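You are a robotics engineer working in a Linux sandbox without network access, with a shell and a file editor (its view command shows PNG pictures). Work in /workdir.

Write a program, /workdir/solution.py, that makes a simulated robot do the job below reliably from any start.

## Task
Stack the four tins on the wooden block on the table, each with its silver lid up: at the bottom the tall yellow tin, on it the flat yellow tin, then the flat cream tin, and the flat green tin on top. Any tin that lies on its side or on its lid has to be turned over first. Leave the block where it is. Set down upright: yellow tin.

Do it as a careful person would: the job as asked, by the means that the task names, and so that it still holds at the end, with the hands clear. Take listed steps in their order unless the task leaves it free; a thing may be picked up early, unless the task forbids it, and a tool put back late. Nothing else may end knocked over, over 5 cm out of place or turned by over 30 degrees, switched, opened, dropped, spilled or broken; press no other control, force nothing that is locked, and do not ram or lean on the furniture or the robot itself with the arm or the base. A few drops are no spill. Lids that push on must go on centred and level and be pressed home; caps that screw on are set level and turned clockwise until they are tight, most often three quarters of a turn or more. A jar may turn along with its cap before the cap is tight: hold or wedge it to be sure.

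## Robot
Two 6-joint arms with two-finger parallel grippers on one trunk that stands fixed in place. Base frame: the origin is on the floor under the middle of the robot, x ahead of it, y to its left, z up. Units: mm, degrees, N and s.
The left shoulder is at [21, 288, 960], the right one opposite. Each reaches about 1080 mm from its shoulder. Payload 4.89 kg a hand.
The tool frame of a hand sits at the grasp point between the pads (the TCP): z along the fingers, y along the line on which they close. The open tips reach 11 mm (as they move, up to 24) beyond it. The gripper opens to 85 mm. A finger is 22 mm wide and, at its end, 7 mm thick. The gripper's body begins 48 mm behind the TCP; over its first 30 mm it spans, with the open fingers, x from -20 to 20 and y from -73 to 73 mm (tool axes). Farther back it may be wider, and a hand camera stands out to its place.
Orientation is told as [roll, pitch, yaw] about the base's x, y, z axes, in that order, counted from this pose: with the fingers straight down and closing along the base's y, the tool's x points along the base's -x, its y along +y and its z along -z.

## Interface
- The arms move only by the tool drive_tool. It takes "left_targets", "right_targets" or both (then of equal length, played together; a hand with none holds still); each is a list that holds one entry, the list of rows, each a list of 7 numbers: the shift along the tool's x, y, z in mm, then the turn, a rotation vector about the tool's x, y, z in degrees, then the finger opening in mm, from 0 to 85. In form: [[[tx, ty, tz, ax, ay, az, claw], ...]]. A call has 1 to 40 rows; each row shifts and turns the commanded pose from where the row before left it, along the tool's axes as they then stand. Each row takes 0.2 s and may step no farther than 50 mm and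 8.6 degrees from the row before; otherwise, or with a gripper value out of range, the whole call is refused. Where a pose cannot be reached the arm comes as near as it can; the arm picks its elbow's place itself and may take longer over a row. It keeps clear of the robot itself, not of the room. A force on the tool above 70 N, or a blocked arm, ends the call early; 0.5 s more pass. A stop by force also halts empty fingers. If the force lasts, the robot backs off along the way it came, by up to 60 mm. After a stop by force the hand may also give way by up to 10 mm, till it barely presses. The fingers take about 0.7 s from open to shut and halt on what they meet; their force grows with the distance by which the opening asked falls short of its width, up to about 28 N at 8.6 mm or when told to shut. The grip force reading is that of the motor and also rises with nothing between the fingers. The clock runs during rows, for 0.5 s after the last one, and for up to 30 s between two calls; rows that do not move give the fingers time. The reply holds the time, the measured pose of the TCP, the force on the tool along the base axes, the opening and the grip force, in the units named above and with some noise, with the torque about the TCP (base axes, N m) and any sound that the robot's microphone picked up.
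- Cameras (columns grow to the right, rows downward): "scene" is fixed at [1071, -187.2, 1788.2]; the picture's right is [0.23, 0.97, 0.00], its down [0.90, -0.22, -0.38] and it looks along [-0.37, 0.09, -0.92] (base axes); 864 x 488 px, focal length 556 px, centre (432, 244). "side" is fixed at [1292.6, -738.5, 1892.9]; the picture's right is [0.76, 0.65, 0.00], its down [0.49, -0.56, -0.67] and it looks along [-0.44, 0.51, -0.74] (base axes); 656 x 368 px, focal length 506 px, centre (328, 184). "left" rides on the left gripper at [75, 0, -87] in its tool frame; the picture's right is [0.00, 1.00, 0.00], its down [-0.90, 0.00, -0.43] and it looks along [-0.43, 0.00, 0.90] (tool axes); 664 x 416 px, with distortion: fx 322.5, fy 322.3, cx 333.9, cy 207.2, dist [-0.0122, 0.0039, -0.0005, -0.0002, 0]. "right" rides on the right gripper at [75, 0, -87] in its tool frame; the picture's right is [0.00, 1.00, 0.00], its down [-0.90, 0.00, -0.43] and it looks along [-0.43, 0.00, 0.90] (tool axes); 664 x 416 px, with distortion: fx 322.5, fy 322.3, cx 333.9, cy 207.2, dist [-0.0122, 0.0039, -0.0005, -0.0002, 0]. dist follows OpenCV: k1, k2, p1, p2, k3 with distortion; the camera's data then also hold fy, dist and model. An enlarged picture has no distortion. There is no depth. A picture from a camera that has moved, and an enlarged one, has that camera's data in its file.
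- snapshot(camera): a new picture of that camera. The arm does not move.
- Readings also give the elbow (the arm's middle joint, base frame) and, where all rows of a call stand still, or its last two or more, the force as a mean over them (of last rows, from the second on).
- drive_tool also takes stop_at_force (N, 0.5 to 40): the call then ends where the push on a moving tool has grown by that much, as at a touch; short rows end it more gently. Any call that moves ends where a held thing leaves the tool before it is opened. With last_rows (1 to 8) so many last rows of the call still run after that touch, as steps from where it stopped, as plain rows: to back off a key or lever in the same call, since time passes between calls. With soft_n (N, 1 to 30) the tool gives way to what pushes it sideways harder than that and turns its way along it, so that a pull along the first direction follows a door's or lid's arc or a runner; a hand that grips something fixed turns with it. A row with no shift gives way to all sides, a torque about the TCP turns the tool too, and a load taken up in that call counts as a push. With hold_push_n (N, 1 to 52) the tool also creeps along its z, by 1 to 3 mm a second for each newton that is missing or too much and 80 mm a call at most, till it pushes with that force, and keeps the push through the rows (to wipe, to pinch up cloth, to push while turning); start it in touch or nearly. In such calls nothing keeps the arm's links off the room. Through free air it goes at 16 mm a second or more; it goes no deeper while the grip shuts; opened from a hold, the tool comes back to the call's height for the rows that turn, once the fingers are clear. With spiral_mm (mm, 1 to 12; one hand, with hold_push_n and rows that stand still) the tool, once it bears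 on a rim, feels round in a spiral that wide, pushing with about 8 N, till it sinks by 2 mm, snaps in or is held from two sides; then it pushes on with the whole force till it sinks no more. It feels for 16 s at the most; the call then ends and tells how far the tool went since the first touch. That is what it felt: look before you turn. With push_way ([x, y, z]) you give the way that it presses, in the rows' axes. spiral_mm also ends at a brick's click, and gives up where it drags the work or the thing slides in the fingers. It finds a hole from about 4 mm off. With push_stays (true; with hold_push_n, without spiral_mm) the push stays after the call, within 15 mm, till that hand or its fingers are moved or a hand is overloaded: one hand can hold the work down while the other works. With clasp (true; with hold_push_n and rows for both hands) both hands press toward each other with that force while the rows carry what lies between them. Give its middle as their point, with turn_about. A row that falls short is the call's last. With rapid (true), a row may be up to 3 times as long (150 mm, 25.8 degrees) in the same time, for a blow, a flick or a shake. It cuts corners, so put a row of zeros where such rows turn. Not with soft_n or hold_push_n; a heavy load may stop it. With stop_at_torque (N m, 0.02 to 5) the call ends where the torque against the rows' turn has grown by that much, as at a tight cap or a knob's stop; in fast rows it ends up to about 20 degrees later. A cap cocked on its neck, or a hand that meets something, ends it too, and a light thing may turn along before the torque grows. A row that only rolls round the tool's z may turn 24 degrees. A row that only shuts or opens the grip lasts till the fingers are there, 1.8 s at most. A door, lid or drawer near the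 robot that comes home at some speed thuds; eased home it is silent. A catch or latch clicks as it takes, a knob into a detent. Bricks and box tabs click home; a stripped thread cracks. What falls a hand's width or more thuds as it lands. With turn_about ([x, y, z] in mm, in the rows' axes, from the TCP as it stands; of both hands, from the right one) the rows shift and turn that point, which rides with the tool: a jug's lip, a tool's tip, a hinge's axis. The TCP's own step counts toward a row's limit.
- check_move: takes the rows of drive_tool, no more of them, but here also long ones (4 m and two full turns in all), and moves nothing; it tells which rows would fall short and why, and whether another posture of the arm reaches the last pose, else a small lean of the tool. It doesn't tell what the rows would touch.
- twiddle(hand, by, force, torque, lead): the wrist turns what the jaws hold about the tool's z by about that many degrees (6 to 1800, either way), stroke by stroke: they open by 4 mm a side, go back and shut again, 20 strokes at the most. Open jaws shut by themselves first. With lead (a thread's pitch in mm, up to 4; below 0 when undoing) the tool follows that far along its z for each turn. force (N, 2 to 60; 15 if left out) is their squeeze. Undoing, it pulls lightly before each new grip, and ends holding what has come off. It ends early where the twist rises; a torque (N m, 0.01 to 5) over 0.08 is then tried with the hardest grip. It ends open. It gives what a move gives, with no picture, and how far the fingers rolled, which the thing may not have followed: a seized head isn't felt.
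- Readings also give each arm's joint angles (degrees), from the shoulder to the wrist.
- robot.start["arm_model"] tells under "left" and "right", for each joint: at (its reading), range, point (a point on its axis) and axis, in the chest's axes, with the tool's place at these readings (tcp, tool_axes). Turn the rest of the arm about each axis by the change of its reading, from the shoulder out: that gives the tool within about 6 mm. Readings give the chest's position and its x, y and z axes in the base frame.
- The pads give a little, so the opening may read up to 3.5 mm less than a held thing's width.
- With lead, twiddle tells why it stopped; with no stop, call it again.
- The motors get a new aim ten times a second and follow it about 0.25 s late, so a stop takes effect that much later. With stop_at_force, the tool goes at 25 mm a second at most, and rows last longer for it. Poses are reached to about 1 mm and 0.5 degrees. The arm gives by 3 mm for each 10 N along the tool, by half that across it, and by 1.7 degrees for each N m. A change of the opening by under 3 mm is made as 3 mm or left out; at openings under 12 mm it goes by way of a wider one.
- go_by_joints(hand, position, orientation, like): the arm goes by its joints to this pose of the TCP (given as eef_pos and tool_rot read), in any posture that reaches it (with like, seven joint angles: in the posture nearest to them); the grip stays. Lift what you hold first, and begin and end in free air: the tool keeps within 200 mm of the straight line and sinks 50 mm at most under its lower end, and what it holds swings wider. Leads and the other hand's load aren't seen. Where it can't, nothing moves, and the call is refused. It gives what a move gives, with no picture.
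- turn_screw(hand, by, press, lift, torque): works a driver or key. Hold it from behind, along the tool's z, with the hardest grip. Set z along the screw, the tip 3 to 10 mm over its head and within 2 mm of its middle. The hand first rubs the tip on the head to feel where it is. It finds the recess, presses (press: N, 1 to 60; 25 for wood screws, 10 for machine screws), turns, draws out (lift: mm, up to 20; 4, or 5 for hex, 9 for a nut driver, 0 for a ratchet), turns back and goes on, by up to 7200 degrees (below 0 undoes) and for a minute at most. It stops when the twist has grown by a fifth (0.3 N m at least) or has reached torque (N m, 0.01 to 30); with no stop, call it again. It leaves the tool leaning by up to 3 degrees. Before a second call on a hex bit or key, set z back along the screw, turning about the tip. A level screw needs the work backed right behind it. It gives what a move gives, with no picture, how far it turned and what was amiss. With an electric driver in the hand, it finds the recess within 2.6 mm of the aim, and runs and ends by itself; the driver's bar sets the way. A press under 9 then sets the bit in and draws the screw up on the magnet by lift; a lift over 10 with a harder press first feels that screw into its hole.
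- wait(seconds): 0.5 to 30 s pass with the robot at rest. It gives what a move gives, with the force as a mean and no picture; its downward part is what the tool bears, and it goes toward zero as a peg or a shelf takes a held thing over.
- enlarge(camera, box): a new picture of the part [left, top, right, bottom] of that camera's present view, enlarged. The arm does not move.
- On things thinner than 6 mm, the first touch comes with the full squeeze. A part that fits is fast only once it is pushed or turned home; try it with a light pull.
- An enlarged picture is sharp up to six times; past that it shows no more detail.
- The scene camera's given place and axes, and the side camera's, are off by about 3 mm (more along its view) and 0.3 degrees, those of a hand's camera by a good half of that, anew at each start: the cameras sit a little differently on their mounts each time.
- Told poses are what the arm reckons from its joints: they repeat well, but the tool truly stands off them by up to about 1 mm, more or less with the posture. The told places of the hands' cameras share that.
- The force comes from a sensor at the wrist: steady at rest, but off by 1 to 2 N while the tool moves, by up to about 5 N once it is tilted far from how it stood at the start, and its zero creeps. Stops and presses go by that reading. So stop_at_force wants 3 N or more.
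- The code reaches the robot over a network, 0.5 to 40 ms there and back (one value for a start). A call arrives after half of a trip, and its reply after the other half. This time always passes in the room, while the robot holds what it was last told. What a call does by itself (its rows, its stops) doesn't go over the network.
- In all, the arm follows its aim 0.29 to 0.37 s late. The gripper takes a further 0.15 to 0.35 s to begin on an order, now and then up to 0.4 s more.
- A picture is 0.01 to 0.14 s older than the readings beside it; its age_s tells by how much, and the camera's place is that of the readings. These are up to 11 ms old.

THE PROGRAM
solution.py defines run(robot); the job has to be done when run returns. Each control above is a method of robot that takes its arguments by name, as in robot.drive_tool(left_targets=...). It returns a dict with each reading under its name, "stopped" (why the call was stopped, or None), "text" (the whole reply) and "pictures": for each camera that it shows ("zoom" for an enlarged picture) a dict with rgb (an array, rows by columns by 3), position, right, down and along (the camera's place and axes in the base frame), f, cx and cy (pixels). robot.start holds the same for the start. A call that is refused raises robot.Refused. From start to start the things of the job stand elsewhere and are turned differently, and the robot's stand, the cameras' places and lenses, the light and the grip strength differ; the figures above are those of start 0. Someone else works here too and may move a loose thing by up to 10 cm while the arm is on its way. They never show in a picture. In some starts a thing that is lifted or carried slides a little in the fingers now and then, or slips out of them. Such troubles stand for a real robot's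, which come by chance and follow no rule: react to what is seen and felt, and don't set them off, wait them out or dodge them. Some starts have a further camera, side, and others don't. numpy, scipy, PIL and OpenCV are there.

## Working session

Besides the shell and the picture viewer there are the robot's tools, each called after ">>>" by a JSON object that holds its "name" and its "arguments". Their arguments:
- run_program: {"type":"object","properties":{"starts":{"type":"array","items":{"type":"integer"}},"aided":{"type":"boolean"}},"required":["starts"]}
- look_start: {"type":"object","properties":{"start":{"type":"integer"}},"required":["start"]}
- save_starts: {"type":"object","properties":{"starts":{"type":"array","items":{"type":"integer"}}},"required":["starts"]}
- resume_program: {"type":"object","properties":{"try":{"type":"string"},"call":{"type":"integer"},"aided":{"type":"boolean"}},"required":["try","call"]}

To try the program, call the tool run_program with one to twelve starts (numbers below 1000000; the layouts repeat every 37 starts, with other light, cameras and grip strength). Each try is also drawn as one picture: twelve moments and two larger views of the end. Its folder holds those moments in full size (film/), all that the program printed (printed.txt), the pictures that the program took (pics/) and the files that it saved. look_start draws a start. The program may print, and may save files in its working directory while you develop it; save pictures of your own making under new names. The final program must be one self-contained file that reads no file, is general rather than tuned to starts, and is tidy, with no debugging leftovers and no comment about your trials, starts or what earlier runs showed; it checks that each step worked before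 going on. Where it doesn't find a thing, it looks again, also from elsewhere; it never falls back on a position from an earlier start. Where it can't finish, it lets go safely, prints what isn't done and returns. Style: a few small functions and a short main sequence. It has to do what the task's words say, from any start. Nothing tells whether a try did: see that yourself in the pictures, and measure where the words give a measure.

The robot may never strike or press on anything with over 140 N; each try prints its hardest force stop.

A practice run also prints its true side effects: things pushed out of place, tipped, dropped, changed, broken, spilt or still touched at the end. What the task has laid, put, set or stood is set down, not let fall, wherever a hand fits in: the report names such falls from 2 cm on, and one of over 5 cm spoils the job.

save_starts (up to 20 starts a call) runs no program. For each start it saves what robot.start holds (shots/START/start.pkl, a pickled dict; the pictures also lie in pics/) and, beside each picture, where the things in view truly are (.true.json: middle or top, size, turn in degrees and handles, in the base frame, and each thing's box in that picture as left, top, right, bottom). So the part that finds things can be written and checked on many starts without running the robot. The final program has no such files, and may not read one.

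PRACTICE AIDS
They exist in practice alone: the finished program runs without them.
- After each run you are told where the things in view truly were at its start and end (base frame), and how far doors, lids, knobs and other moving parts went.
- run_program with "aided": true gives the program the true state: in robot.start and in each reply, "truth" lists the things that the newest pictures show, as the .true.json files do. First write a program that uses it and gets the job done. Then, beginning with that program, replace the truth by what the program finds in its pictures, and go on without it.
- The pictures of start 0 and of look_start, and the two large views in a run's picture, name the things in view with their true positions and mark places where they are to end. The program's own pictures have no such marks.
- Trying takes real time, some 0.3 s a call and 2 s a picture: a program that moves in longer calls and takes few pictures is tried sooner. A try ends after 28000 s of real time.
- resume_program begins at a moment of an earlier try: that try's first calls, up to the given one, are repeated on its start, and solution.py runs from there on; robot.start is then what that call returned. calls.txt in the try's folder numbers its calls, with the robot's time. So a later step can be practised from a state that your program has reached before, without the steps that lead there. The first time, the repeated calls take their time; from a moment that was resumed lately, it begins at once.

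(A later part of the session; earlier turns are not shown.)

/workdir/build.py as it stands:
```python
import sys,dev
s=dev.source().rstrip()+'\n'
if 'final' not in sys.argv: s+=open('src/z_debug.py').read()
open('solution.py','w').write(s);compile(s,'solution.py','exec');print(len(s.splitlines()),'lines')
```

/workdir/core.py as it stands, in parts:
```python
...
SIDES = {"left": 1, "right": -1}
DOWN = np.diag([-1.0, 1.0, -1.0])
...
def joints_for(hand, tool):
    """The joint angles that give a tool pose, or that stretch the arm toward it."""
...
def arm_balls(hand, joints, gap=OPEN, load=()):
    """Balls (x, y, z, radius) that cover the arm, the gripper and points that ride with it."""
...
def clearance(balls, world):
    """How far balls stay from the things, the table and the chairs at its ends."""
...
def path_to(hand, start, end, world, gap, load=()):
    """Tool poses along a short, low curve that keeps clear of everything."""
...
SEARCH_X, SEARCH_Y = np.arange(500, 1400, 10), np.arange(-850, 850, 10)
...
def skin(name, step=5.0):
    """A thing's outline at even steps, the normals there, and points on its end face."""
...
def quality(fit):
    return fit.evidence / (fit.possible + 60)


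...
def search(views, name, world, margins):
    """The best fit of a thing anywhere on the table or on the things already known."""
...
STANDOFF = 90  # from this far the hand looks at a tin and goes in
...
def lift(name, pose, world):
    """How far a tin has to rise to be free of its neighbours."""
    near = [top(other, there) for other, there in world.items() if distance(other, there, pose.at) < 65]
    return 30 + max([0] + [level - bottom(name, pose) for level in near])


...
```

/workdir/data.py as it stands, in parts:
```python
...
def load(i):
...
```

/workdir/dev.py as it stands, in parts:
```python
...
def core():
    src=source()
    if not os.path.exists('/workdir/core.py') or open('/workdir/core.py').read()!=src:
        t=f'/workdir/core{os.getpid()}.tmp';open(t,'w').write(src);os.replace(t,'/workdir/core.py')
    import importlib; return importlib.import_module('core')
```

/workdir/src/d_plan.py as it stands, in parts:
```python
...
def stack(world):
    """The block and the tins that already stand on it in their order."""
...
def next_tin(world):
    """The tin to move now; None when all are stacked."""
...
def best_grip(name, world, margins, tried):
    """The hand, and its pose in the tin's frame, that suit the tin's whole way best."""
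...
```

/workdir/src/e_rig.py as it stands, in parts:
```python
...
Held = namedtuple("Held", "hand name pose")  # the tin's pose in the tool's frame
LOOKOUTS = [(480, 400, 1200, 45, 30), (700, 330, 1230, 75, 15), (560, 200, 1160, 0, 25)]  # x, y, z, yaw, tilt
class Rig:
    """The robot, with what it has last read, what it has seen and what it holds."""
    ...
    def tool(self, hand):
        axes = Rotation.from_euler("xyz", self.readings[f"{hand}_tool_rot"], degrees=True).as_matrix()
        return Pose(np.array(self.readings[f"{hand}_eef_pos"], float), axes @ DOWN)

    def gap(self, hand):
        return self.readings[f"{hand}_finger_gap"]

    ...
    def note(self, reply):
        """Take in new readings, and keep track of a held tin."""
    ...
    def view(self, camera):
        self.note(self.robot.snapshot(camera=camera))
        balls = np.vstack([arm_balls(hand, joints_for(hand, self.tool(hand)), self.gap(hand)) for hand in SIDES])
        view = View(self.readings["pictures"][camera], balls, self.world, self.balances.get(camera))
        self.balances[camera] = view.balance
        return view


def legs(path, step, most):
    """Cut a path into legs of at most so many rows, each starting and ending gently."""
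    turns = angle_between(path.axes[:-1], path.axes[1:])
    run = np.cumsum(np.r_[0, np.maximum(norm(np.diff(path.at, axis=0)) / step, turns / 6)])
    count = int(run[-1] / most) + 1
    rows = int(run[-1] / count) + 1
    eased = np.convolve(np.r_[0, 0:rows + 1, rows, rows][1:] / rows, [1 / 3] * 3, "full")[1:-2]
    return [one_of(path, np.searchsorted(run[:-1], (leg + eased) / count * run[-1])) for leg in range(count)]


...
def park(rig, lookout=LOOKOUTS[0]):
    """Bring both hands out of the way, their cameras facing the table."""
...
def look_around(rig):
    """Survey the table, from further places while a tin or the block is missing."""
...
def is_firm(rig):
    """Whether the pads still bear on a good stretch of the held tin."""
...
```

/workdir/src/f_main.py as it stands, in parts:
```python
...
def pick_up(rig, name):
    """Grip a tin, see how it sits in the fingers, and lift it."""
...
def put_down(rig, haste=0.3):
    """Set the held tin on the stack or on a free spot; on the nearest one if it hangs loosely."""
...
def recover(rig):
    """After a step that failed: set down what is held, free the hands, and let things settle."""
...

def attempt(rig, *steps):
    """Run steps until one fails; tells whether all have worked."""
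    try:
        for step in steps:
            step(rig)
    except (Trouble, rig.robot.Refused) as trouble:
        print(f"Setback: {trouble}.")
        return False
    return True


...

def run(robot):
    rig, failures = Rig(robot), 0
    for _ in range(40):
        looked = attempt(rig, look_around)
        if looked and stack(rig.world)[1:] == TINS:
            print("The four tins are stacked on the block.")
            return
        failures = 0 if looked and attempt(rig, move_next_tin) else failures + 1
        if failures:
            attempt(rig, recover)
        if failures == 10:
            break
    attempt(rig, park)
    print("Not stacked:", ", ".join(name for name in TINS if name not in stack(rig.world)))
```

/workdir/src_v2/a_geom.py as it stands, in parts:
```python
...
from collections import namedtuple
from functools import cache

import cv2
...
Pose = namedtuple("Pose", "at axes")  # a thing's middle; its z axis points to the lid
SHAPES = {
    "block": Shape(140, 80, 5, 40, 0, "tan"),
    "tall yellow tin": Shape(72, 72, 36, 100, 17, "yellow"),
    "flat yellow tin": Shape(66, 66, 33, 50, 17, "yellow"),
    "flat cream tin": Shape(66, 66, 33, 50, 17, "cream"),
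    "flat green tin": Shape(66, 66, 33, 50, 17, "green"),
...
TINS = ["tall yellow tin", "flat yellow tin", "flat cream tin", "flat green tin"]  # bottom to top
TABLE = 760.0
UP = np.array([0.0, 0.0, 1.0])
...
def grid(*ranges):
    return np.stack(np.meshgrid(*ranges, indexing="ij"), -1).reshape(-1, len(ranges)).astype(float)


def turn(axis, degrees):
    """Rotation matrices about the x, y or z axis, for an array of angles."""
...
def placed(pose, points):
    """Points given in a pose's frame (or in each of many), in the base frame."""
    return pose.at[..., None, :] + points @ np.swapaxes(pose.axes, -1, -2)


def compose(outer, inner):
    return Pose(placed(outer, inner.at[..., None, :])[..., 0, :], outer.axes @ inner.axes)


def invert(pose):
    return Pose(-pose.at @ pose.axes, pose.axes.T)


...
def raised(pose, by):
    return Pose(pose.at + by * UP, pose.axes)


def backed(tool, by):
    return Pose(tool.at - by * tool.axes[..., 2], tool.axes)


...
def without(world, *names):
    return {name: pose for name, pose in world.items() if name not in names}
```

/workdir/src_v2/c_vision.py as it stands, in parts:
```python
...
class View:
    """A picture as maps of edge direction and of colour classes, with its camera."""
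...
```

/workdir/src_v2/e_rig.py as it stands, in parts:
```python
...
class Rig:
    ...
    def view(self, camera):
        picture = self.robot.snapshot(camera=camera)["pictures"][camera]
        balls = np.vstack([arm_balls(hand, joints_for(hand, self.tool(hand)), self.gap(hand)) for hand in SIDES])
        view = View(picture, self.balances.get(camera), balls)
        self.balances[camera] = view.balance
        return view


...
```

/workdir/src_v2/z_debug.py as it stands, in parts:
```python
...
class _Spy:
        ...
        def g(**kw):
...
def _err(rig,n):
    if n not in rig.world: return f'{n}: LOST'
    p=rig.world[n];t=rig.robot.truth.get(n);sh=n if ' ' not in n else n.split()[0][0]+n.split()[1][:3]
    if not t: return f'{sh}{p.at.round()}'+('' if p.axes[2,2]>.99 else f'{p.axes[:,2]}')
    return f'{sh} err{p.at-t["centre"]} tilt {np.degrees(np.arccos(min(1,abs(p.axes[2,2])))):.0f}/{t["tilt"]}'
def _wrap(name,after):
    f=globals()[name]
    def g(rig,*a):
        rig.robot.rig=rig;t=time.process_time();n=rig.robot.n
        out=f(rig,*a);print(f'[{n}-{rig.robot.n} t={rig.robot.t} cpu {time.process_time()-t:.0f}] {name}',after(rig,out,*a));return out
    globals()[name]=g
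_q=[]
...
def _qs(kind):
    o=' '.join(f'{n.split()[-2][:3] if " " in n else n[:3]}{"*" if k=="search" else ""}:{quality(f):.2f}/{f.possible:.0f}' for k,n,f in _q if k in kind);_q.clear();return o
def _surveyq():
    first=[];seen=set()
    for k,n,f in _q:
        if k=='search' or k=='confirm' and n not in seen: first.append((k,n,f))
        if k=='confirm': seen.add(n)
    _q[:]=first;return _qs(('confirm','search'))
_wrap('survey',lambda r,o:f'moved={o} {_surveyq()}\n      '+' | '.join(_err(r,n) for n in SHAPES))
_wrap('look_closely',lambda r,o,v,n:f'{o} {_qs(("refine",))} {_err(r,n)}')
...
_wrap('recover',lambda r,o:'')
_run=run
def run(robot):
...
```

```bash
cd /workdir && python3 - <<'EOF'
p='src/e_rig.py';s=open(p).read()
s=s.replace('''np.convolve(np.r_[0, 0:rows + 1, rows, rows][1:] / rows, [1 / 3] * 3, "full")[1:-2]''','''np.convolve(np.r_[0, 0:rows + 1, rows, rows] / rows, [1 / 3] * 3, "valid")''')
open(p,'w').write(s)
p='src/f_main.py';s=open(p).read()
s=s[:s.index('def attempt(')]+'''def run(robot):
    rig, failures = Rig(robot), 0
    for _ in range(40):
        try:
            if failures:
                recover(rig)
            look_around(rig)
            name = next_tin(rig.world)
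            if name is None:
                print("The four tins are stacked on the block.")
                return
            pick_up(rig, name)
            put_down(rig)
            failures = 0
        except (Trouble, robot.Refused) as trouble:
            print(f"Setback: {trouble}.")
            failures += 1
            if failures == 10:
                break
    with suppress(Trouble, robot.Refused):
        recover(rig)
        park(rig)
    print("Not stacked:", ", ".join(name for name in TINS if name not in stack(rig.world)))
'''
open(p,'w').write(s)
p='src/a_geom.py';s=open(p).read()
s=s.replace("from functools import cache\n","from contextlib import suppress\nfrom functools import cache\n")
open(p,'w').write(s)
p='src/z_debug.py';s=open(p).read()
s=s[:s.index("_wrap('survey'")]+'''def _h(r): return f'in tool {r.held.pose.at} e={np.degrees(np.arctan2(r.held.pose.axes[0,2],-r.held.pose.axes[2,2])):.1f} gap {r.gap(r.held.hand)} firm {is_firm(r)}'
def _lastq():
    o=f'q {quality(_q[-2][2]):.2f}/{quality(_q[-1][2]):.2f} of {_q[-1][2].possible:.0f}';_q.clear();return o
def _perr(r,n,p):
    t=r.robot.truth.get(n)
    return None if p is None else f'{p.at} {p.axes[:,2]}'+(f' err{p.at-t["centre"]}' if t else '')
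_wrap('survey',lambda r,o:f'{_surveyq()}\\n      '+' | '.join(_err(r,n) for n in SHAPES))
_wrap('look_closely',lambda r,o,h,n:f'{n} {_qs(("refine",))} {_perr(r,n,o)}')
_wrap('has_slid',lambda r,o:f'{o} {_lastq()} {_h(r)} {_err(r,r.held.name)}')
_wrap('pick_up',lambda r,o,n:f'{n} {r.held.hand} {_h(r)} q {joints_for(r.held.hand,r.tool(r.held.hand)).round()}')
_wrap('lower',lambda r,o,t:f'{o} off {r.world[r.held.name].at-t.at}')
_wrap('recover',lambda r,o:'')
_bs=best_stop
def best_stop(held,world,margins,haste):
    t=time.process_time();p,tool=_bs(held,world,margins,haste)
    print(f'  best_stop haste {haste} from {world[held.name].at} {world[held.name].axes[:,2]} -> {p.at} {p.axes[:,2]} q {joints_for(held.hand,tool).round()} cpu {time.process_time()-t:.0f}');return p,tool
'''+s[s.index("_run=run"):]
s=s.replace("def g(rig,*a):","def g(rig,*a,**k):").replace("out=f(rig,*a);","out=f(rig,*a,**k);")
open(p,'w').write(s)
EOF
cat > brief.py <<'EOF'
import sys,re
for f in sys.argv[1:]:
    print('==',f)
    for l in open(f'runs/{f}/printed.txt'):
        if re.match(r'\s+(c\d+ |block)',l) or 'force on the tool changed' in l or 'has_slid False' in l or re.search(r'recover $',l) or (' survey ' in l and '*' not in l) or ('look_closely' in l and 'None' not in l): continue
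        l=re.sub(r' cpu \d+','',l.rstrip()).replace('in tool ','').replace('; the commanded pose is now the measured one','').replace('flat ','').replace(' tin','')
        l=re.sub(r'\s+',' ',l).replace('[ ','[').replace('. ',' ')
        print(l[:150])
EOF
cat > tp.py <<'EOF'
import sys,time,dev
C=dev.core()
from core import *
from data import load
np.set_printoptions(precision=1,suppress=True,linewidth=200)
def world_of(T):
    w={}
    for n,(c,a) in T.items():
        y=np.degrees(np.arctan2(a[1],a[0]))
        w[n]=Pose(c,turn('z',y) if n=='block' else np.eye(3) if a[2]>.5 else turn('z',y)@turn('y',90))
    return w
cells=grid(SEARCH_X,SEARCH_Y,[TABLE]);M=np.maximum(np.min([cells[:,0]-600,1400-cells[:,0],470-cells[:,1],cells[:,1]+590],0),0)
def park_pose(hand):
    x,y,z,yaw,tilt=LOOKOUTS[0];side=SIDES[hand]
    return Pose(np.array([x, side * y, z], float), turn("z", -side * yaw) @ turn("y", -tilt) @ DOWN)
def simulate(w,paths=True):
    out=[];n=0
    while (name:=next_tin(w)) and n<12:
        n+=1;t=time.time()
        try: hand,hold=best_grip(name,w,M,[])
        except Trouble as e: out.append(f'{name} IMPOSSIBLE');break
        t0=compose(w[name],hold);q0=raised(t0,lift(name,w[name],w));held=Held(hand,name,invert(hold));rest=without(w,name)
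        t=time.time()-t
        target,t1=best_stop(held,{**w,name:compose(q0,held.pose)},M,.3);q1=raised(t1,lift(name,target,w))
        sh=SHAPES[name];load=placed(held.pose,np.vstack([skin(name)[0][::3]+z*UP for z in np.linspace(-sh.height/2,sh.height/2,3)]));ps=''
        if paths:
          try:
            PP=path_to(hand,q0,q1,rest,70,load);P=PP.at;ps=f'room {clearance(arm_balls(hand,joints_for(hand,PP),70,load),rest).min():.0f} z {P[:,2].min():.0f}-{P[:,2].max():.0f} legs {len(legs(PP,22,8))}'
            PA=path_to(hand,park_pose(hand),backed(t0,STANDOFF),w,85);PB=path_to(hand,backed(t1,STANDOFF),park_pose(hand),{**w,name:target},85)
            ps+=f' in {clearance(arm_balls(hand,joints_for(hand,PA)),w).min():.0f} out {clearance(arm_balls(hand,joints_for(hand,PB)),{**w,name:target}).min():.0f}'
          except Trouble: ps+=' NOPATH'
        e=np.degrees(np.arctan2(held.pose.axes[0,2],-held.pose.axes[2,2]))
        out.append(f'  {name[:9]} {hand[0]} e={e:4.0f} {joints_for(hand,t0).round().astype(int)} {joints_for(hand,t1).round().astype(int)} {ps} {t:.0f}s'+('' if target.at[2]>820 else f' STAGE {target.at} {target.axes[:,2]}'))
        w[name]=target
    return out
if __name__=='__main__':
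  for i in map(int,sys.argv[1:]):
    t=time.time();o=simulate(world_of(load(i)[1]));print(i,'%.0fs'%(time.time()-t));print('\n'.join(o))
EOF
export OMP_NUM_THREADS=1; python3 build.py && (python3 tp.py 0 1 2 3 4 > o1.txt & python3 tp.py 5 6 7 8 9 > o2.txt; wait; cat o1.txt o2.txt)
```

```text
1010 lines
0 24s
  tall yell r e= -45 [ 10  79  22 123  50 -57] [ -1  50  80 175  89  -1] room 40 z 923-958 legs 3 in 46 out 46 1s
  flat yell r e= -15 [ -6  41  95 151  88  -6] [ -1  50  54 119  90  -1] room 40 z 833-987 legs 2 in 54 out 54 1s
  flat crea r e=-164 [ 15  81  21 131  91   1] [ 14  64  42 106  90  59] room 40 z 835-855 legs 2 in 46 out 46 2s STAGE [860. -80. 793.] [-0.7 -0.7  0. ]
  flat crea r e= -45 [  7  57  81 176  64 151] [  2  43  75 162 102  13] room 40 z 835-1028 legs 4 in 49 out 49 1s
  flat gree l e= -45 [  1  71  43 130  47 112] [ 18  59  78 181 102  13] room 40 z 833-849 legs 3 in 49 out 49 2s STAGE [860.  80. 785.] [0. 0. 1.]
  flat gree r e= -15 [ 23  69  37 121  88  -6] [ -1  48  43 106  90  -1] room 40 z 833-1077 legs 3 in 54 out 54 2s
1 15s
  tall yell l e= -30 [  8  64  45 128 114  49] [ 27  65  40 132 103  24] room 40 z 923-958 legs 2 in 49 out 49 1s
  flat yell r e= -15 [  3  50  76 141  91   3] [ 13  52  51 117  90  -2] room 40 z 833-981 legs 2 in 54 out 54 1s
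  flat crea l e= -45 [ 17  72  38 115 135 -97] [ 22  53  56 154  85  -6] room 40 z 835-1027 legs 3 in 28 out 49 1s
  flat gree l e=-173 [ -3  67  42 122  83 -26] [  4  44  82 126  90 -41] room 40 z 835-839 legs 2 in 46 out 46 1s STAGE [760. 240. 793.] [0.7 0.7 0. ]
  flat gree l e= -45 [-6 61 50 73 63 30] [ 25  52  50 147  97   7] room 40 z 835-1083 legs 3 in 49 out 49 1s
2 14s
  tall yell l e= -30 [ -2  51  71 137  64 -58] [ 15  66  38 130  76 -26] room 40 z 923-963 legs 2 in 49 out 49 1s
  flat yell r e= -30 [  2  59  67 156  91   2] [ 17  60  43 132  91   2] room 40 z 833-977 legs 2 in 51 out 51 1s
  flat crea l e=-159 [ 10  66  39 105  90  41] [ 14  48  75 123  90  14] room 40 z 835-854 legs 2 in 46 out 46 1s STAGE [750. 110. 793.] [-0. -1.  0.]
  flat crea l e= -45 [ 26  63  49  88 129 -55] [ 19  57  49 151  93   3] room 40 z 835-1030 legs 3 in 49 out 49 1s
  flat gree l e= -60 [ -7  51  78 142  63 116] [ 20  55  55 170  94   2] room 40 z 835-1079 legs 4 in 49 out 49 1s
3 16s
  tall yell r e= -30 [ 32  63  49 142  91   2] [ 16  62  46 138  90   1] room 40 z 923-953 legs 2 in 49 out 49 1s
  flat yell r e= -30 [  1  56  73 159  91   1] [ 16  59  44 133  90   1] room 40 z 833-976 legs 2 in 51 out 51 1s
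  flat crea l e= -90 [  5  57  56 113  90  26] [ 28  62  47 109  90 -17] room 39 z 834-858 legs 2 in 54 out 54 1s STAGE [ 740. -100.  793.] [ 0.7 -0.7  0. ]
  flat crea r e= -45 [ 4 61 51 79 58 39] [ 16  54  56 154  91   1] room 40 z 835-1033 legs 3 in 49 out 49 1s
  flat gree l e= -45 [  19   48  102  189  116 -151] [ 17  56  44 144  81  -9] room 40 z 835-1080 legs 4 in 49 out 49 1s
4 14s
  tall yell l e= -30 [  6  61  50 123  62 -66] [ 21  65  37 121  66 -50] room 40 z 923-961 legs 2 in 49 out 49 1s
  flat yell r e=   0 [ -3  38  94 132  90  -3] [11 54 42 96 90 -4] room 40 z 833-987 legs 2 in 56 out 56 1s
  flat crea l e= -45 [ -2  62  58 122  45  92] [ 29  55  53 152 100  10] room 40 z 835-1027 legs 4 in 49 out 49 1s
  flat gree l e= 173 [ 19  69  38 121  96  21] [ 23  53  65 118  90 -22] room 36 z 835-843 legs 2 in 25 out 46 1s STAGE [730. -10. 793.] [-0.7 -0.7  0. ]
  flat gree r e= -45 [ 15  50 100 190  69 158] [ 14  36  80 160 100  10] room 40 z 835-1079 legs 4 in 49 out 49 1s
5 11s
  tall yell r e= -30 [ 32  63  50 143  91   1] [ 12  57  55 142  89  -2] room 40 z 923-955 legs 2 in 49 out 49 1s
  flat yell r e= -15 [  3  57  62 134  87 -11] [ 13  63  29 107  89  -2] room 40 z 867-988 legs 2 in 54 out 54 1s
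  flat crea l e= -75 [ 3 64 40 91 83 27] [ 24  69  47 190  99   2] room 39 z 834-1037 legs 3 in 50 out 50 1s
  flat gree l e= -45 [  21   49   98  181  122 -142] [ 21  60  36 140  83  -7] room 40 z 835-1079 legs 4 in 49 out 49 1s
6 11s
  tall yell r e= -15 [ 36  63  43 121  91   5] [ 20  43  75 133  91   5] room 40 z 923-959 legs 2 in 53 out 53 1s
  flat yell r e=   0 [ -1  41  88 129  90  -1] [ 20  46  55 102  90   5] room 40 z 833-979 legs 2 in 56 out 56 1s
  flat crea l e= -45 [  23   45  106  177  128 -129] [ 22  36  88 169  84  -6] room 40 z 835-1028 legs 4 in 49 out 49 1s
  flat gree l e= -60 [-3 58 53 86 73 31] [ 21  36  92 187  82  -5] room 39 z 834-1086 legs 3 in 49 out 49 1s
7 13s
  tall yell l e= -45 [ 16  64  55 154 120  36] [ 33  73  32 149 103  13] room 40 z 923-953 legs 3 in 46 out 46 1s
  flat yell r e=   0 [ -4  33 104 137  90  -4] [ 6 53 43 96 90  6] room 40 z 833-980 legs 2 in 56 out 56 1s
  flat crea l e= -45 [  21   65   59  150  128 -128] [ 27  65  34 142  77 -13] room 40 z 835-1028 legs 4 in 49 out 49 1s
  flat gree l e= 179 [ -1  69  43 131  67 132] [  4  44  82 126  90 139] room 40 z 835-844 legs 2 in 46 out 46 1s STAGE [760. 240. 793.] [0.7 0.7 0. ]
  flat gree l e= -45 [-6 61 50 73 63 30] [ 27  63  29 136  77 -13] room 40 z 835-1076 legs 4 in 49 out 49 1s
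8 13s
  tall yell l e= -15 [ 10  63  41 119  85 -19] [ 28  64  34 113  90  -2] room 40 z 923-954 legs 2 in 53 out 53 1s
  flat yell r e=   0 [  3  66  39 105  90   3] [ 11  47  55 101  90  -4] room 40 z 870-984 legs 2 in 56 out 56 1s
  flat crea l e= -45 [  1  57  80 174  62 147] [ 31  52  59 155 101  12] room 39 z 834-1026 legs 4 in 49 out 49 1s
  flat gree l e= 120 [  9  72  37 135  73 149] [ -7  44  87 127  60  82] room 40 z 835-844 legs 2 in 49 out 49 1s STAGE [760. 240. 793.] [-0. -1.  0.]
  flat gree l e= -45 [ 17  55  68 106 132 -66] [ 28  47  60 152  89  -1] room 40 z 835-1076 legs 4 in 49 out 49 1s
9 14s
  tall yell l e= -30 [ 14  63  50 142  97  12] [ 27  54  61 145  96  10] room 40 z 923-964 legs 2 in 49 out 49 1s
  flat yell r e=   0 [  1  40  89 130  90   1] [14 50 48 98 90 -1] room 40 z 833-978 legs 2 in 56 out 56 1s
  flat crea l e= -75 [  19   68   37  114  102 -125] [ 24  55  77 207  84  -2] room 38 z 835-1033 legs 4 in 26 out 50 1s
  flat gree l e=-144 [  5  78  24 123  68 -44] [  4  44  82 126  90 -41] room 40 z 835-843 legs 2 in 46 out 46 1s STAGE [760. 240. 793.] [0.7 0.7 0. ]
  flat gree l e= -45 [-6 61 50 73 63 30] [ 24  43  68 156  86  -4] room 40 z 835-1078 legs 3 in 49 out 49 1s
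```

>>> {"name": "run_program", "arguments": {"starts": [0,1,2,3], "aided": true}}

```text
start 0: the program crashed; ended at 8 s after 3 calls; force stops 0; side effects: none; picture: runs/009_start0/film.png
truly, at the start (base frame, mm): flints tin middle [963.0, 30.0, 810.0], turned -165.0 degrees; spoon rest block middle [928.0, -300.0, 780.0], turned -132.0 degrees; thyme tin middle [783.0, -358.0, 785.0], turned -155.0 degrees; sage tin middle [1001.0, -27.0, 793.0], turned -166.0 degrees; mint tin middle [960.0, 96.0, 793.0], turned -165.0 degrees
truly, at the end (base frame, mm): flints tin middle [963.0, 30.0, 810.0], turned -165.0 degrees; spoon rest block middle [928.0, -300.0, 780.0], turned -132.0 degrees; thyme tin middle [783.0, -358.0, 785.0], turned -155.0 degrees; sage tin middle [1001.0, -27.0, 793.0], turned -166.0 degrees; mint tin middle [960.0, 96.0, 793.0], turned -165.0 degrees
real 11 cpu 0 robot 7.5 calls 3
Traceback (most recent call last):
  File "solution.py", line 1008, in run
    try:_run(spy)
        ~~~~^^^^^
  File "solution.py", line 919, in run
    look_around(rig)
    ~~~~~~~~~~~^^^^^
  File "solution.py", line 764, in look_around
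    survey(rig)
    ~~~~~~^^^^^
  File "solution.py", line 972, in g
    out=f(rig,*a,**k);print(f'[{n}-{rig.robot.n} t={rig.robot.t} cpu {time.process_time()-t:.0f}] {name}',after(rig,out,*a));return out
  File "solution.py", line 742, in survey
    views, before = [rig.view(camera) for camera in rig.robot.start["pictures"]], dict(rig.world)
                     ~~~~~~~~^^^^^^^^
  File "solution.py", line 709, in view
    balls = np.vstack([arm_balls(hand, joints_for(hand, self.tool(hand)), self.gap(hand)) for hand in SIDES])
                                                        ~~~~~~~~~^^^^^^
  File "solution.py", line 659, in tool
    axes = Rotation.from_euler("xyz", self.readings[f"{hand}_tool_rot"], degrees=True).as_matrix()
                                      ~~~~~~~~~~~~~^^^^^^^^^^^^^^^^^^^^
KeyError: 'left_tool_rot'

start 1: the program crashed; ended at 8 s after 3 calls; force stops 0; side effects: none; picture: runs/009_start1/film.png
truly, at the start (base frame, mm): flints tin middle [964.0, 251.0, 810.0], turned 157.0 degrees; spoon rest block middle [881.0, -85.0, 780.0], turned 112.0 degrees; thyme tin middle [852.0, -244.0, 785.0], turned 58.0 degrees; sage tin middle [920.0, 199.0, 793.0], turned 158.0 degrees; mint tin middle [984.0, 313.0, 793.0], turned 157.0 degrees
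truly, at the end (base frame, mm): flints tin middle [964.0, 251.0, 810.0], turned 157.0 degrees; spoon rest block middle [881.0, -85.0, 780.0], turned 112.0 degrees; thyme tin middle [852.0, -244.0, 785.0], turned 58.0 degrees; sage tin middle [920.0, 199.0, 793.0], turned 158.0 degrees; mint tin middle [984.0, 313.0, 793.0], turned 157.0 degrees
real 11 cpu 0 robot 7.7 calls 3
Traceback (most recent call last):
  File "solution.py", line 1008, in run
    try:_run(spy)
        ~~~~^^^^^
  File "solution.py", line 919, in run
    look_around(rig)
    ~~~~~~~~~~~^^^^^
  File "solution.py", line 764, in look_around
    survey(rig)
    ~~~~~~^^^^^
  File "solution.py", line 972, in g
    out=f(rig,*a,**k);print(f'[{n}-{rig.robot.n} t={rig.robot.t} cpu {time.process_time()-t:.0f}] {name}',after(rig,out,*a));return out
  File "solution.py", line 742, in survey
    views, before = [rig.view(camera) for camera in rig.robot.start["pictures"]], dict(rig.world)
                     ~~~~~~~~^^^^^^^^
  File "solution.py", line 709, in view
    balls = np.vstack([arm_balls(hand, joints_for(hand, self.tool(hand)), self.gap(hand)) for hand in SIDES])
                                                        ~~~~~~~~~^^^^^^
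  File "solution.py", line 659, in tool
    axes = Rotation.from_euler("xyz", self.readings[f"{hand}_tool_rot"], degrees=True).as_matrix()
                                      ~~~~~~~~~~~~~^^^^^^^^^^^^^^^^^^^^
KeyError: 'left_tool_rot'

start 2: the program crashed; ended at 7 s after 3 calls; force stops 0; side effects: none; picture: runs/009_start2/film.png
truly, at the start (base frame, mm): flints tin middle [883.0, 203.0, 810.0], turned -151.0 degrees; spoon rest block middle [939.0, -19.0, 780.0], turned 3.0 degrees; thyme tin middle [942.0, -258.0, 785.0], turned 91.0 degrees; sage tin middle [888.0, 132.0, 793.0], turned -149.0 degrees; mint tin middle [865.0, 267.0, 793.0], turned -150.0 degrees
truly, at the end (base frame, mm): flints tin middle [883.0, 203.0, 810.0], turned -151.0 degrees; spoon rest block middle [939.0, -19.0, 780.0], turned 3.0 degrees; thyme tin middle [942.0, -258.0, 785.0], turned 91.0 degrees; sage tin middle [888.0, 132.0, 793.0], turned -149.0 degrees; mint tin middle [865.0, 267.0, 793.0], turned -150.0 degrees
real 11 cpu 0 robot 7.4 calls 3
Traceback (most recent call last):
  File "solution.py", line 1008, in run
    try:_run(spy)
        ~~~~^^^^^
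  File "solution.py", line 919, in run
    look_around(rig)
    ~~~~~~~~~~~^^^^^
  File "solution.py", line 764, in look_around
    survey(rig)
    ~~~~~~^^^^^
  File "solution.py", line 972, in g
    out=f(rig,*a,**k);print(f'[{n}-{rig.robot.n} t={rig.robot.t} cpu {time.process_time()-t:.0f}] {name}',after(rig,out,*a));return out
  File "solution.py", line 742, in survey
    views, before = [rig.view(camera) for camera in rig.robot.start["pictures"]], dict(rig.world)
                     ~~~~~~~~^^^^^^^^
  File "solution.py", line 709, in view
    balls = np.vstack([arm_balls(hand, joints_for(hand, self.tool(hand)), self.gap(hand)) for hand in SIDES])
                                                        ~~~~~~~~~^^^^^^
  File "solution.py", line 659, in tool
    axes = Rotation.from_euler("xyz", self.readings[f"{hand}_tool_rot"], degrees=True).as_matrix()
                                      ~~~~~~~~~~~~~^^^^^^^^^^^^^^^^^^^^
KeyError: 'left_tool_rot'

start 3: the program crashed; ended at 7 s after 3 calls; force stops 0; side effects: none; picture: runs/009_start3/film.png
truly, at the start (base frame, mm): flints tin middle [798.0, 192.0, 810.0], turned -70.0 degrees; spoon rest block middle [942.0, -33.0, 780.0], turned -26.0 degrees; thyme tin middle [922.0, -269.0, 785.0], turned 167.0 degrees; sage tin middle [861.0, 209.0, 792.0], turned -69.0 degrees; mint tin middle [740.0, 160.0, 793.0], turned -71.0 degrees
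truly, at the end (base frame, mm): flints tin middle [798.0, 192.0, 810.0], turned -70.0 degrees; spoon rest block middle [942.0, -33.0, 780.0], turned -26.0 degrees; thyme tin middle [922.0, -269.0, 785.0], turned 167.0 degrees; sage tin middle [861.0, 209.0, 792.0], turned -69.0 degrees; mint tin middle [740.0, 160.0, 793.0], turned -71.0 degrees
real 11 cpu 0 robot 7.1 calls 3
Traceback (most recent call last):
  File "solution.py", line 1008, in run
    try:_run(spy)
        ~~~~^^^^^
  File "solution.py", line 919, in run
    look_around(rig)
    ~~~~~~~~~~~^^^^^
  File "solution.py", line 764, in look_around
    survey(rig)
    ~~~~~~^^^^^
  File "solution.py", line 972, in g
    out=f(rig,*a,**k);print(f'[{n}-{rig.robot.n} t={rig.robot.t} cpu {time.process_time()-t:.0f}] {name}',after(rig,out,*a));return out
  File "solution.py", line 742, in survey
    views, before = [rig.view(camera) for camera in rig.robot.start["pictures"]], dict(rig.world)
                     ~~~~~~~~^^^^^^^^
  File "solution.py", line 709, in view
    balls = np.vstack([arm_balls(hand, joints_for(hand, self.tool(hand)), self.gap(hand)) for hand in SIDES])
                                                        ~~~~~~~~~^^^^^^
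  File "solution.py", line 659, in tool
    axes = Rotation.from_euler("xyz", self.readings[f"{hand}_tool_rot"], degrees=True).as_matrix()
                                      ~~~~~~~~~~~~~^^^^^^^^^^^^^^^^^^^^
KeyError: 'left_tool_rot'
```

```bash
cd /workdir && python3 - <<'EOF'
p='src/e_rig.py';s=open(p).read()
s=s.replace('''        self.note(self.robot.snapshot(camera=camera))
''','''        picture = self.robot.snapshot(camera=camera)["pictures"][camera]
''').replace('View(self.readings["pictures"][camera], balls','View(picture, balls')
open(p,'w').write(s)
EOF
wc -l src/*; python3 build.py
```

```text
  139 src/a_geom.py
   96 src/b_arm.py
  280 src/c_vision.py
  129 src/d_plan.py
  149 src/e_rig.py
  142 src/f_main.py
   75 src/z_debug.py
 1010 total
1010 lines
```

>>> {"name": "run_program", "arguments": {"starts": [0,1,2,3], "aided": true}}

```text
start 0: the program ran to its end; ended at 322 s after 164 calls; force stops 0; side effects: none; picture: runs/010_start0/film.png
truly, at the start (base frame, mm): flints tin middle [963.0, 30.0, 810.0], turned -165.0 degrees; spoon rest block middle [928.0, -300.0, 780.0], turned -132.0 degrees; thyme tin middle [783.0, -358.0, 785.0], turned -155.0 degrees; sage tin middle [1001.0, -27.0, 793.0], turned -166.0 degrees; mint tin middle [960.0, 96.0, 793.0], turned -165.0 degrees
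truly, at the end (base frame, mm): flints tin middle [925.0, -299.0, 850.0], turned 120.0 degrees; spoon rest block middle [928.0, -300.0, 780.0], turned -132.0 degrees; thyme tin middle [927.0, -299.0, 925.0], turned -154.0 degrees; sage tin middle [925.0, -297.0, 975.0], turned 157.0 degrees; mint tin middle [925.0, -296.0, 1025.0], turned 85.0 degrees
truly, parts that move: table leaf turns from 0 (shut) to 88 (open) degrees: -0 at the start, -0 to -0 on the way, -0 at the end
law 54 gap 65.7 grip 26.7 [857.6, 82.0, 790.5] [-0.2, -0.8, 0.8]
      c145 t=294.4 rows 7 claw 54 gap 65.7 grip 27.1 [857.8, 82.2, 832.8] [0.7, -0.3, -2.3]
[145-146 t=294.4 cpu 0] has_slid False q 0.52/0.52 of 395 in tool [2.  1.9 3.8] e=-15.0 gap 65.7 firm True fgre err[0.1 1.4 1.6] tilt 0/0
[138-146 t=294.4 cpu 1] pick_up flat green tin right in tool [2.  1.9 3.8] e=-15.0 gap 65.7 firm True q [ 24.  67.  35. 117.  89.  -6.]
  best_stop haste 0.3 from [856.1  83.4 828.6] [0. 0. 1.] -> [ 927.9 -294.2 1025. ] [0. 0. 1.] q [ -1.  48.  43. 106.  90.  -1.] cpu 1
      c147 t=298.4 rows 11 claw 54 gap 65.7 grip 26.2 [860.6, -20.6, 954.8] [-0.4, -0.1, -1.6]
[147-148 t=298.4 cpu 0] has_slid False q 0.53/0.52 of 395 in tool [2.  1.9 3.8] e=-15.0 gap 65.7 firm True fgre err[0.2 0.9 1.6] tilt 0/0
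      c149 t=301.7 rows 11 claw 54 gap 65.7 grip 26.9 [890.5, -144.7, 1053.6] [0.7, -0.8, -1.7]
[149-150 t=301.7 cpu 0] has_slid False q 0.49/0.48 of 395 in tool [2.  1.9 3.8] e=-15.0 gap 65.7 firm True fgre err[0.4 1.1 1.4] tilt 0/0
      c151 t=304.9 rows 11 claw 54 gap 65.7 grip 26.6 [929.7, -295.8, 1070.7] [-0.2, -0.8, -2.4]
[151-152 t=304.9 cpu 0] has_slid False q 0.51/0.51 of 395 in tool [2.  1.9 3.8] e=-15.0 gap 65.7 firm True fgre err[0.8 1.1 1.5] tilt 0/0
[152-153 t=304.9 cpu 0] look_closely flat cream tin cre:0.48/371 [ 925.7 -295.2  975. ] [0. 0. 1.] err[0.7 1.8 0. ]
      c154 t=306.5 rows 2 claw 54 gap 65.7 grip 26.8 [926.1, -296.9, 1071.3] [-0.2, 0.0, -1.9]
      c155 t=309.2 rows 10 claw 54 gap 65.7 grip 27.4 [926.9, -297.1, 1037.4] [0.2, -0.1, -0.4]
    call 156 t=312.2 stopped in row 12 (right hand): the force on the tool changed by as much as was asked; the commanded pose now lies on the row's line, as far along as the tool got {} [926.3, -297.1, 1030.5] [-0.8, -0.7, -0.2] 65.7
      c156 t=312.2 rows 22 claw 54 gap 65.7 grip 26.3 [926.3, -297.1, 1030.5] [-0.8, -0.7, -0.2]
[156-157 t=312.2 cpu 0] has_slid False q 0.47/0.46 of 395 in tool [2.  1.9 3.8] e=-15.0 gap 65.7 firm True fgre err[0.4 0.8 1.3] tilt 0/0
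[153-157 t=312.2 cpu 0] lower True off [-0.3 -0.   1.3]
[160-164 t=321.8 cpu 1] survey blo:0.58/3665 yel:0.59/2696 yel:0.47/1601 gre:0.58/1950 cre:0.38/1382 sha:0.06/2334 sha*:0.06/2334
      block err[ 2.   1.5 -0. ] tilt 0/0 | tyel err[3.1 0.9 0. ] tilt 0/0 | fyel err[0.7 3.1 0. ] tilt 0/0 | fcre err[-1.   1.9  0. ] tilt 0/0 | fgre err[3.1 2.3 0. ] tilt 0/0 | shaker: LOST
The four tins are stacked on the block.
real 720 cpu 65 robot 321.8 calls 164

start 1: the program ran to its end; ended at 326 s after 186 calls; force stops 0; side effects: none; picture: runs/010_start1/film.png
truly, at the start (base frame, mm): flints tin middle [964.0, 251.0, 810.0], turned 157.0 degrees; spoon rest block middle [881.0, -85.0, 780.0], turned 112.0 degrees; thyme tin middle [852.0, -244.0, 785.0], turned 58.0 degrees; sage tin middle [920.0, 199.0, 793.0], turned 158.0 degrees; mint tin middle [984.0, 313.0, 793.0], turned 157.0 degrees
truly, at the end (base frame, mm): flints tin middle [880.0, -85.0, 850.0], turned 112.0 degrees; spoon rest block middle [881.0, -86.0, 780.0], turned 112.0 degrees; thyme tin middle [881.0, -86.0, 925.0], turned 73.0 degrees; sage tin middle [878.0, -84.0, 975.0], turned -83.0 degrees; mint tin middle [1162.0, 555.0, 793.0], turned 86.0 degrees
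truly, parts that move: table leaf turns from 0 (shut) to 88 (open) degrees: -0 at the start, -0 to -0 on the way, -0 at the end
e err[ 0.1 -1.5 -0. ] tilt 0/0 | fgre err[-2.3 -4.7  0. ] tilt 90/88 | shaker err[ 2.8 -0.1  0. ] tilt 0/0
Setback: there is no way to take the flat green tin where it has to go.
[160-161 t=306.7 cpu 0] recover 
[161-165 t=306.7 cpu 1] survey blo:0.61/3912 yel:0.56/3027 yel:0.56/1578 cre:0.60/2498 sha:0.41/2123 gre:0.56/1782
      block err[-0.9 -2.3  0. ] tilt 0/0 | tyel err[-0.6 -0.6 -0. ] tilt 0/0 | fyel err[-2.5  0.8  0. ] tilt 0/0 | fcre err[-0.  -1.5 -0. ] tilt 0/0 | fgre err[-2.5 -4.7  0. ] tilt 90/88 | shaker err[2.8 0.  0. ] tilt 0/0
Setback: there is no way to take the flat green tin where it has to go.
[165-166 t=310.6 cpu 0] recover 
[166-170 t=310.6 cpu 1] survey blo:0.60/3929 yel:0.56/3027 yel:0.56/1576 cre:0.60/2498 sha:0.41/2123 gre:0.55/1780
      block err[-0.6 -2.5  0. ] tilt 0/0 | tyel err[-0.6 -0.7 -0. ] tilt 0/0 | fyel err[-2.5  0.7  0. ] tilt 0/0 | fcre err[-0.1 -1.6 -0. ] tilt 0/0 | fgre err[-2.4 -4.6  0. ] tilt 90/88 | shaker err[ 2.8 -0.1  0. ] tilt 0/0
Setback: there is no way to take the flat green tin where it has to go.
[170-171 t=314.6 cpu 0] recover 
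[171-175 t=314.6 cpu 1] survey blo:0.61/3911 yel:0.56/3027 yel:0.56/1576 cre:0.60/2498 sha:0.41/2128 gre:0.55/1781
      block err[-0.6 -2.5  0. ] tilt 0/0 | tyel err[-0.6 -0.8  0. ] tilt 0/0 | fyel err[-2.7  0.7  0. ] tilt 0/0 | fcre err[-0.  -1.5  0. ] tilt 0/0 | fgre err[-2.3 -4.7 -0. ] tilt 90/88 | shaker err[ 2.8 -0.1  0. ] tilt 0/0
Setback: there is no way to take the flat green tin where it has to go.
[175-176 t=318.5 cpu 0] recover 
[176-180 t=318.5 cpu 1] survey blo:0.61/3919 yel:0.56/3027 yel:0.56/1573 cre:0.60/2498 sha:0.41/2123 gre:0.55/1773
      block err[-0.4 -2.4  0. ] tilt 0/0 | tyel err[-0.6 -0.7  0. ] tilt 0/0 | fyel err[-2.9  0.6  0. ] tilt 0/0 | fcre err[ 0.1 -1.5  0. ] tilt 0/0 | fgre err[-2.1 -4.9  0. ] tilt 90/88 | shaker err[ 2.9 -0.   0. ] tilt 0/0
Setback: there is no way to take the flat green tin where it has to go.
[180-181 t=322.4 cpu 0] recover 
[181-185 t=322.4 cpu 1] survey blo:0.61/3916 yel:0.56/3031 yel:0.56/1578 cre:0.60/2494 sha:0.41/2123 gre:0.56/1775
      block err[ 0.3 -1.9  0. ] tilt 0/0 | tyel err[-0.7 -0.5  0. ] tilt 0/0 | fyel err[-2.8  0.6  0. ] tilt 0/0 | fcre err[ 0.  -1.6  0. ] tilt 0/0 | fgre err[-2.5 -4.6  0. ] tilt 90/88 | shaker err[ 2.9 -0.2  0. ] tilt 0/0
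Setback: there is no way to take the flat green tin where it has to go.
[185-186 t=326.4 cpu 0] recover 
Not stacked: flat green tin
real 713 cpu 64 robot 326.4 calls 186

start 2: the program ran to its end; ended at 294 s after 154 calls; force stops 0; side effects: none; picture: runs/010_start2/film.png
truly, at the start (base frame, mm): flints tin middle [883.0, 203.0, 810.0], turned -151.0 degrees; spoon rest block middle [939.0, -19.0, 780.0], turned 3.0 degrees; thyme tin middle [942.0, -258.0, 785.0], turned 91.0 degrees; sage tin middle [888.0, 132.0, 793.0], turned -149.0 degrees; mint tin middle [865.0, 267.0, 793.0], turned -150.0 degrees
truly, at the end (base frame, mm): flints tin middle [941.0, -21.0, 850.0], turned -136.0 degrees; spoon rest block middle [939.0, -19.0, 780.0], turned 3.0 degrees; thyme tin middle [942.0, -19.0, 925.0], turned 106.0 degrees; sage tin middle [941.0, -18.0, 975.0], turned -59.0 degrees; mint tin middle [938.0, -22.0, 1025.0], turned 103.0 degrees
truly, parts that move: table leaf turns from 0 (shut) to 88 (open) degrees: -0 at the start, -0 to -0 on the way, -0 at the end
t=265.2 rows 10 claw 54 gap 65.1 grip 31.3 [884.4, 232.1, 905.3] [1.0, 1.5, -2.3]
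[131-132 t=265.2 cpu 0] has_slid False q 0.49/0.51 of 313 in tool [ 2.3 -0.8  5.7] e=-60.0 gap 65.1 firm True fgre err[ 1.4 -0.2 -2.7] tilt 78/76
      c133 t=268.2 rows 10 claw 54 gap 65.1 grip 31.4 [898.8, 181.2, 975.5] [2.0, 0.3, -3.2]
[133-134 t=268.2 cpu 0] has_slid False q 0.36/0.46 of 313 in tool [ 2.3 -0.8  5.7] e=-60.0 gap 65.1 firm True fgre err[ 1.6 -0.4 -3.1] tilt 54/53
      c135 t=271.1 rows 10 claw 54 gap 65.1 grip 31.1 [912.2, 109.2, 1043.8] [1.8, 0.6, -3.0]
[135-136 t=271.1 cpu 0] has_slid False q 0.33/0.31 of 314 in tool [ 2.3 -0.8  5.7] e=-60.0 gap 65.1 firm True fgre err[ 1.7 -0.3 -2.2] tilt 23/22
      c137 t=274.1 rows 10 claw 54 gap 65.1 grip 31.2 [937.7, -19.2, 1072.0] [3.3, 0.4, -3.3]
[137-138 t=274.1 cpu 0] has_slid False q 0.29/0.29 of 316 in tool [ 2.3 -0.8  5.7] e=-60.0 gap 65.1 firm True fgre err[ 2.1 -0.9 -2.9] tilt 0/2
[138-139 t=274.1 cpu 0] look_closely flat cream tin cre:0.29/258 None
[139-143 t=274.1 cpu 1] survey blo:0.59/2007 yel:0.63/1542 yel:0.50/813 cre:0.45/1469 sha:0.34/1146 sha*:0.41/862
      block err[-0.2 -2.6  0. ] tilt 0/0 | tyel err[-0.3  0.4  0. ] tilt 0/0 | fyel err[ 0.3 -0.5  0. ] tilt 0/0 | fcre err[ 0.1 -4.1  0. ] tilt 0/0 | fgre err[ 2.1 -0.9 -2.9] tilt 0/2 | shaker err[-466. -824.    0.] tilt 0/0
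      c144 t=276.7 rows 2 claw 54 gap 65.1 grip 31.5 [938.3, -20.2, 1071.6] [2.2, 0.5, -3.3]
      c145 t=279.3 rows 10 claw 54 gap 65.1 grip 31.5 [936.8, -20.8, 1038.7] [2.4, 0.0, -3.3]
    call 146 t=283.0 stopped in row 16 (left hand): the force on the tool changed by as much as was asked; the commanded pose now lies on the row's line, as far along as the tool got {} [937.2, -20.7, 1027.8] [3.0, -0.9, -2.3] 65.1
      c146 t=283.0 rows 22 claw 54 gap 65.1 grip 31.2 [937.2, -20.7, 1027.8] [3.0, -0.9, -2.3]
[146-147 t=283.0 cpu 0] has_slid False q 0.25/0.27 of 314 in tool [ 2.3 -0.8  5.7] e=-60.0 gap 65.1 firm True fgre err[ 2.6 -0.4 -3.1] tilt 0/1
[143-147 t=283.0 cpu 0] lower True off [-0.5 -0.3 -2.1]
[150-154 t=293.8 cpu 1] survey blo:0.62/3745 yel:0.56/2707 yel:0.54/1403 cre:0.46/1642 gre:0.57/2406 sha:0.33/1705 sha*:0.38/1421
      block err[-1.  -1.1  0. ] tilt 0/0 | tyel err[-0.2  0.5  0. ] tilt 0/0 | fyel err[-0.5 -0.7  0. ] tilt 0/0 | fcre err[-3.3 -2.8  0. ] tilt 0/0 | fgre err[ 0.7 -2.   0. ] tilt 0/0 | shaker err[-1.3 -1.9  0. ] tilt 0/0
The four tins are stacked on the block.
real 652 cpu 52 robot 293.8 calls 154

start 3: the program ran to its end; ended at 390 s after 197 calls; force stops 0; side effects: none; picture: runs/010_start3/film.png
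truly, at the start (base frame, mm): flints tin middle [798.0, 192.0, 810.0], turned -70.0 degrees; spoon rest block middle [942.0, -33.0, 780.0], turned -26.0 degrees; thyme tin middle [922.0, -269.0, 785.0], turned 167.0 degrees; sage tin middle [861.0, 209.0, 792.0], turned -69.0 degrees; mint tin middle [740.0, 160.0, 793.0], turned -71.0 degrees
truly, at the end (base frame, mm): flints tin middle [945.0, -33.0, 850.0], turned -85.0 degrees; spoon rest block middle [942.0, -33.0, 780.0], turned -26.0 degrees; thyme tin middle [942.0, -33.0, 925.0], turned -176.0 degrees; sage tin middle [941.0, -34.0, 975.0], turned -67.0 degrees; mint tin middle [941.0, -34.0, 1025.0], turned -68.0 degrees
truly, parts that move: table leaf turns from 0 (shut) to 88 (open) degrees: -0 at the start, -0 to -0 on the way, -0 at the end
 grip 34.6 [747.9, 146.7, 790.3] [-0.4, -0.6, 1.4]
      c178 t=361.7 rows 7 claw 54 gap 65.3 grip 35.1 [748.4, 146.5, 832.2] [0.3, 0.5, -1.8]
[178-179 t=361.7 cpu 0] has_slid False q 0.53/0.53 of 378 in tool [2.9 0.6 3.6] e=-30.0 gap 65.3 firm True fgre err[-1.5 -0.4  0.6] tilt 0/0
[171-179 t=361.7 cpu 1] pick_up flat green tin right in tool [2.9 0.6 3.6] e=-30.0 gap 65.3 firm True q [ 30.  54.  69. 153.  86.  -6.]
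  best_stop haste 0.3 from [747.5 146.6 827.6] [0. 0. 1.] -> [ 942.   -33.9 1025. ] [0. 0. 1.] q [ 16.  57.  34. 121.  90.   1.] cpu 1
      c180 t=365.7 rows 10 claw 54 gap 65.3 grip 34.7 [753.2, 85.3, 951.4] [0.5, 0.1, -1.2]
[180-181 t=365.7 cpu 0] has_slid False q 0.52/0.52 of 378 in tool [2.9 0.6 3.6] e=-30.0 gap 65.3 firm True fgre err[-0.7 -0.5  0.8] tilt 0/0
      c182 t=368.7 rows 10 claw 54 gap 65.3 grip 35.8 [826.1, 28.6, 1053.6] [0.1, 0.3, -1.0]
[182-183 t=368.7 cpu 0] has_slid False q 0.48/0.49 of 378 in tool [2.9 0.6 3.6] e=-30.0 gap 65.3 firm True fgre err[-1.7 -0.   1. ] tilt 0/0
      c184 t=371.8 rows 10 claw 54 gap 65.3 grip 35.1 [942.6, -34.2, 1071.5] [0.2, 0.4, -0.8]
[184-185 t=371.8 cpu 0] has_slid False q 0.46/0.46 of 378 in tool [2.9 0.6 3.6] e=-30.0 gap 65.3 firm True fgre err[-1.2  0.2  0.9] tilt 0/0
[185-186 t=371.8 cpu 0] look_closely flat cream tin cre:0.49/423 [939.7 -33.9 975. ] [0. 0. 1.] err[-1.3  0.1  0. ]
      c187 t=373.4 rows 2 claw 54 gap 65.3 grip 35.2 [940.9, -33.9, 1071.9] [0.3, -0.3, -0.8]
      c188 t=376.0 rows 10 claw 54 gap 65.3 grip 35.0 [940.8, -34.1, 1037.7] [0.2, 0.3, -0.7]
    call 189 t=379.0 stopped in row 12 (right hand): the force on the tool changed by as much as was asked; the commanded pose now lies on the row's line, as far along as the tool got {} [940.5, -34.6, 1030.4] [0.7, -0.1, 0.9] 65.3
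      c189 t=379.0 rows 22 claw 54 gap 65.3 grip 34.6 [940.5, -34.6, 1030.4] [0.7, -0.1, 0.9]
[189-190 t=379.0 cpu 0] has_slid False q 0.46/0.46 of 378 in tool [2.9 0.6 3.6] e=-30.0 gap 65.3 firm True fgre err[-1.3 -0.2  0.8] tilt 0/0
[186-190 t=379.0 cpu 0] lower True off [-0.  -0.3  0.8]
[193-197 t=389.6 cpu 1] survey blo:0.64/3878 yel:0.56/2750 gre:0.57/2455 sha:0.36/2386 yel:0.45/1646 cre:0.56/1583
      block err[ 1.4 -0.8 -0. ] tilt 0/0 | tyel err[ 3.4 -4.2  0. ] tilt 0/0 | fyel err[ 3.2 -1.2  0. ] tilt 0/0 | fcre err[ 0.7 -0.9  0. ] tilt 0/0 | fgre err[ 1.4 -1.6  0. ] tilt 0/0 | shaker err[ 3.2 -3.9  0. ] tilt 0/0
The four tins are stacked on the block.
real 837 cpu 64 robot 389.6 calls 197
```

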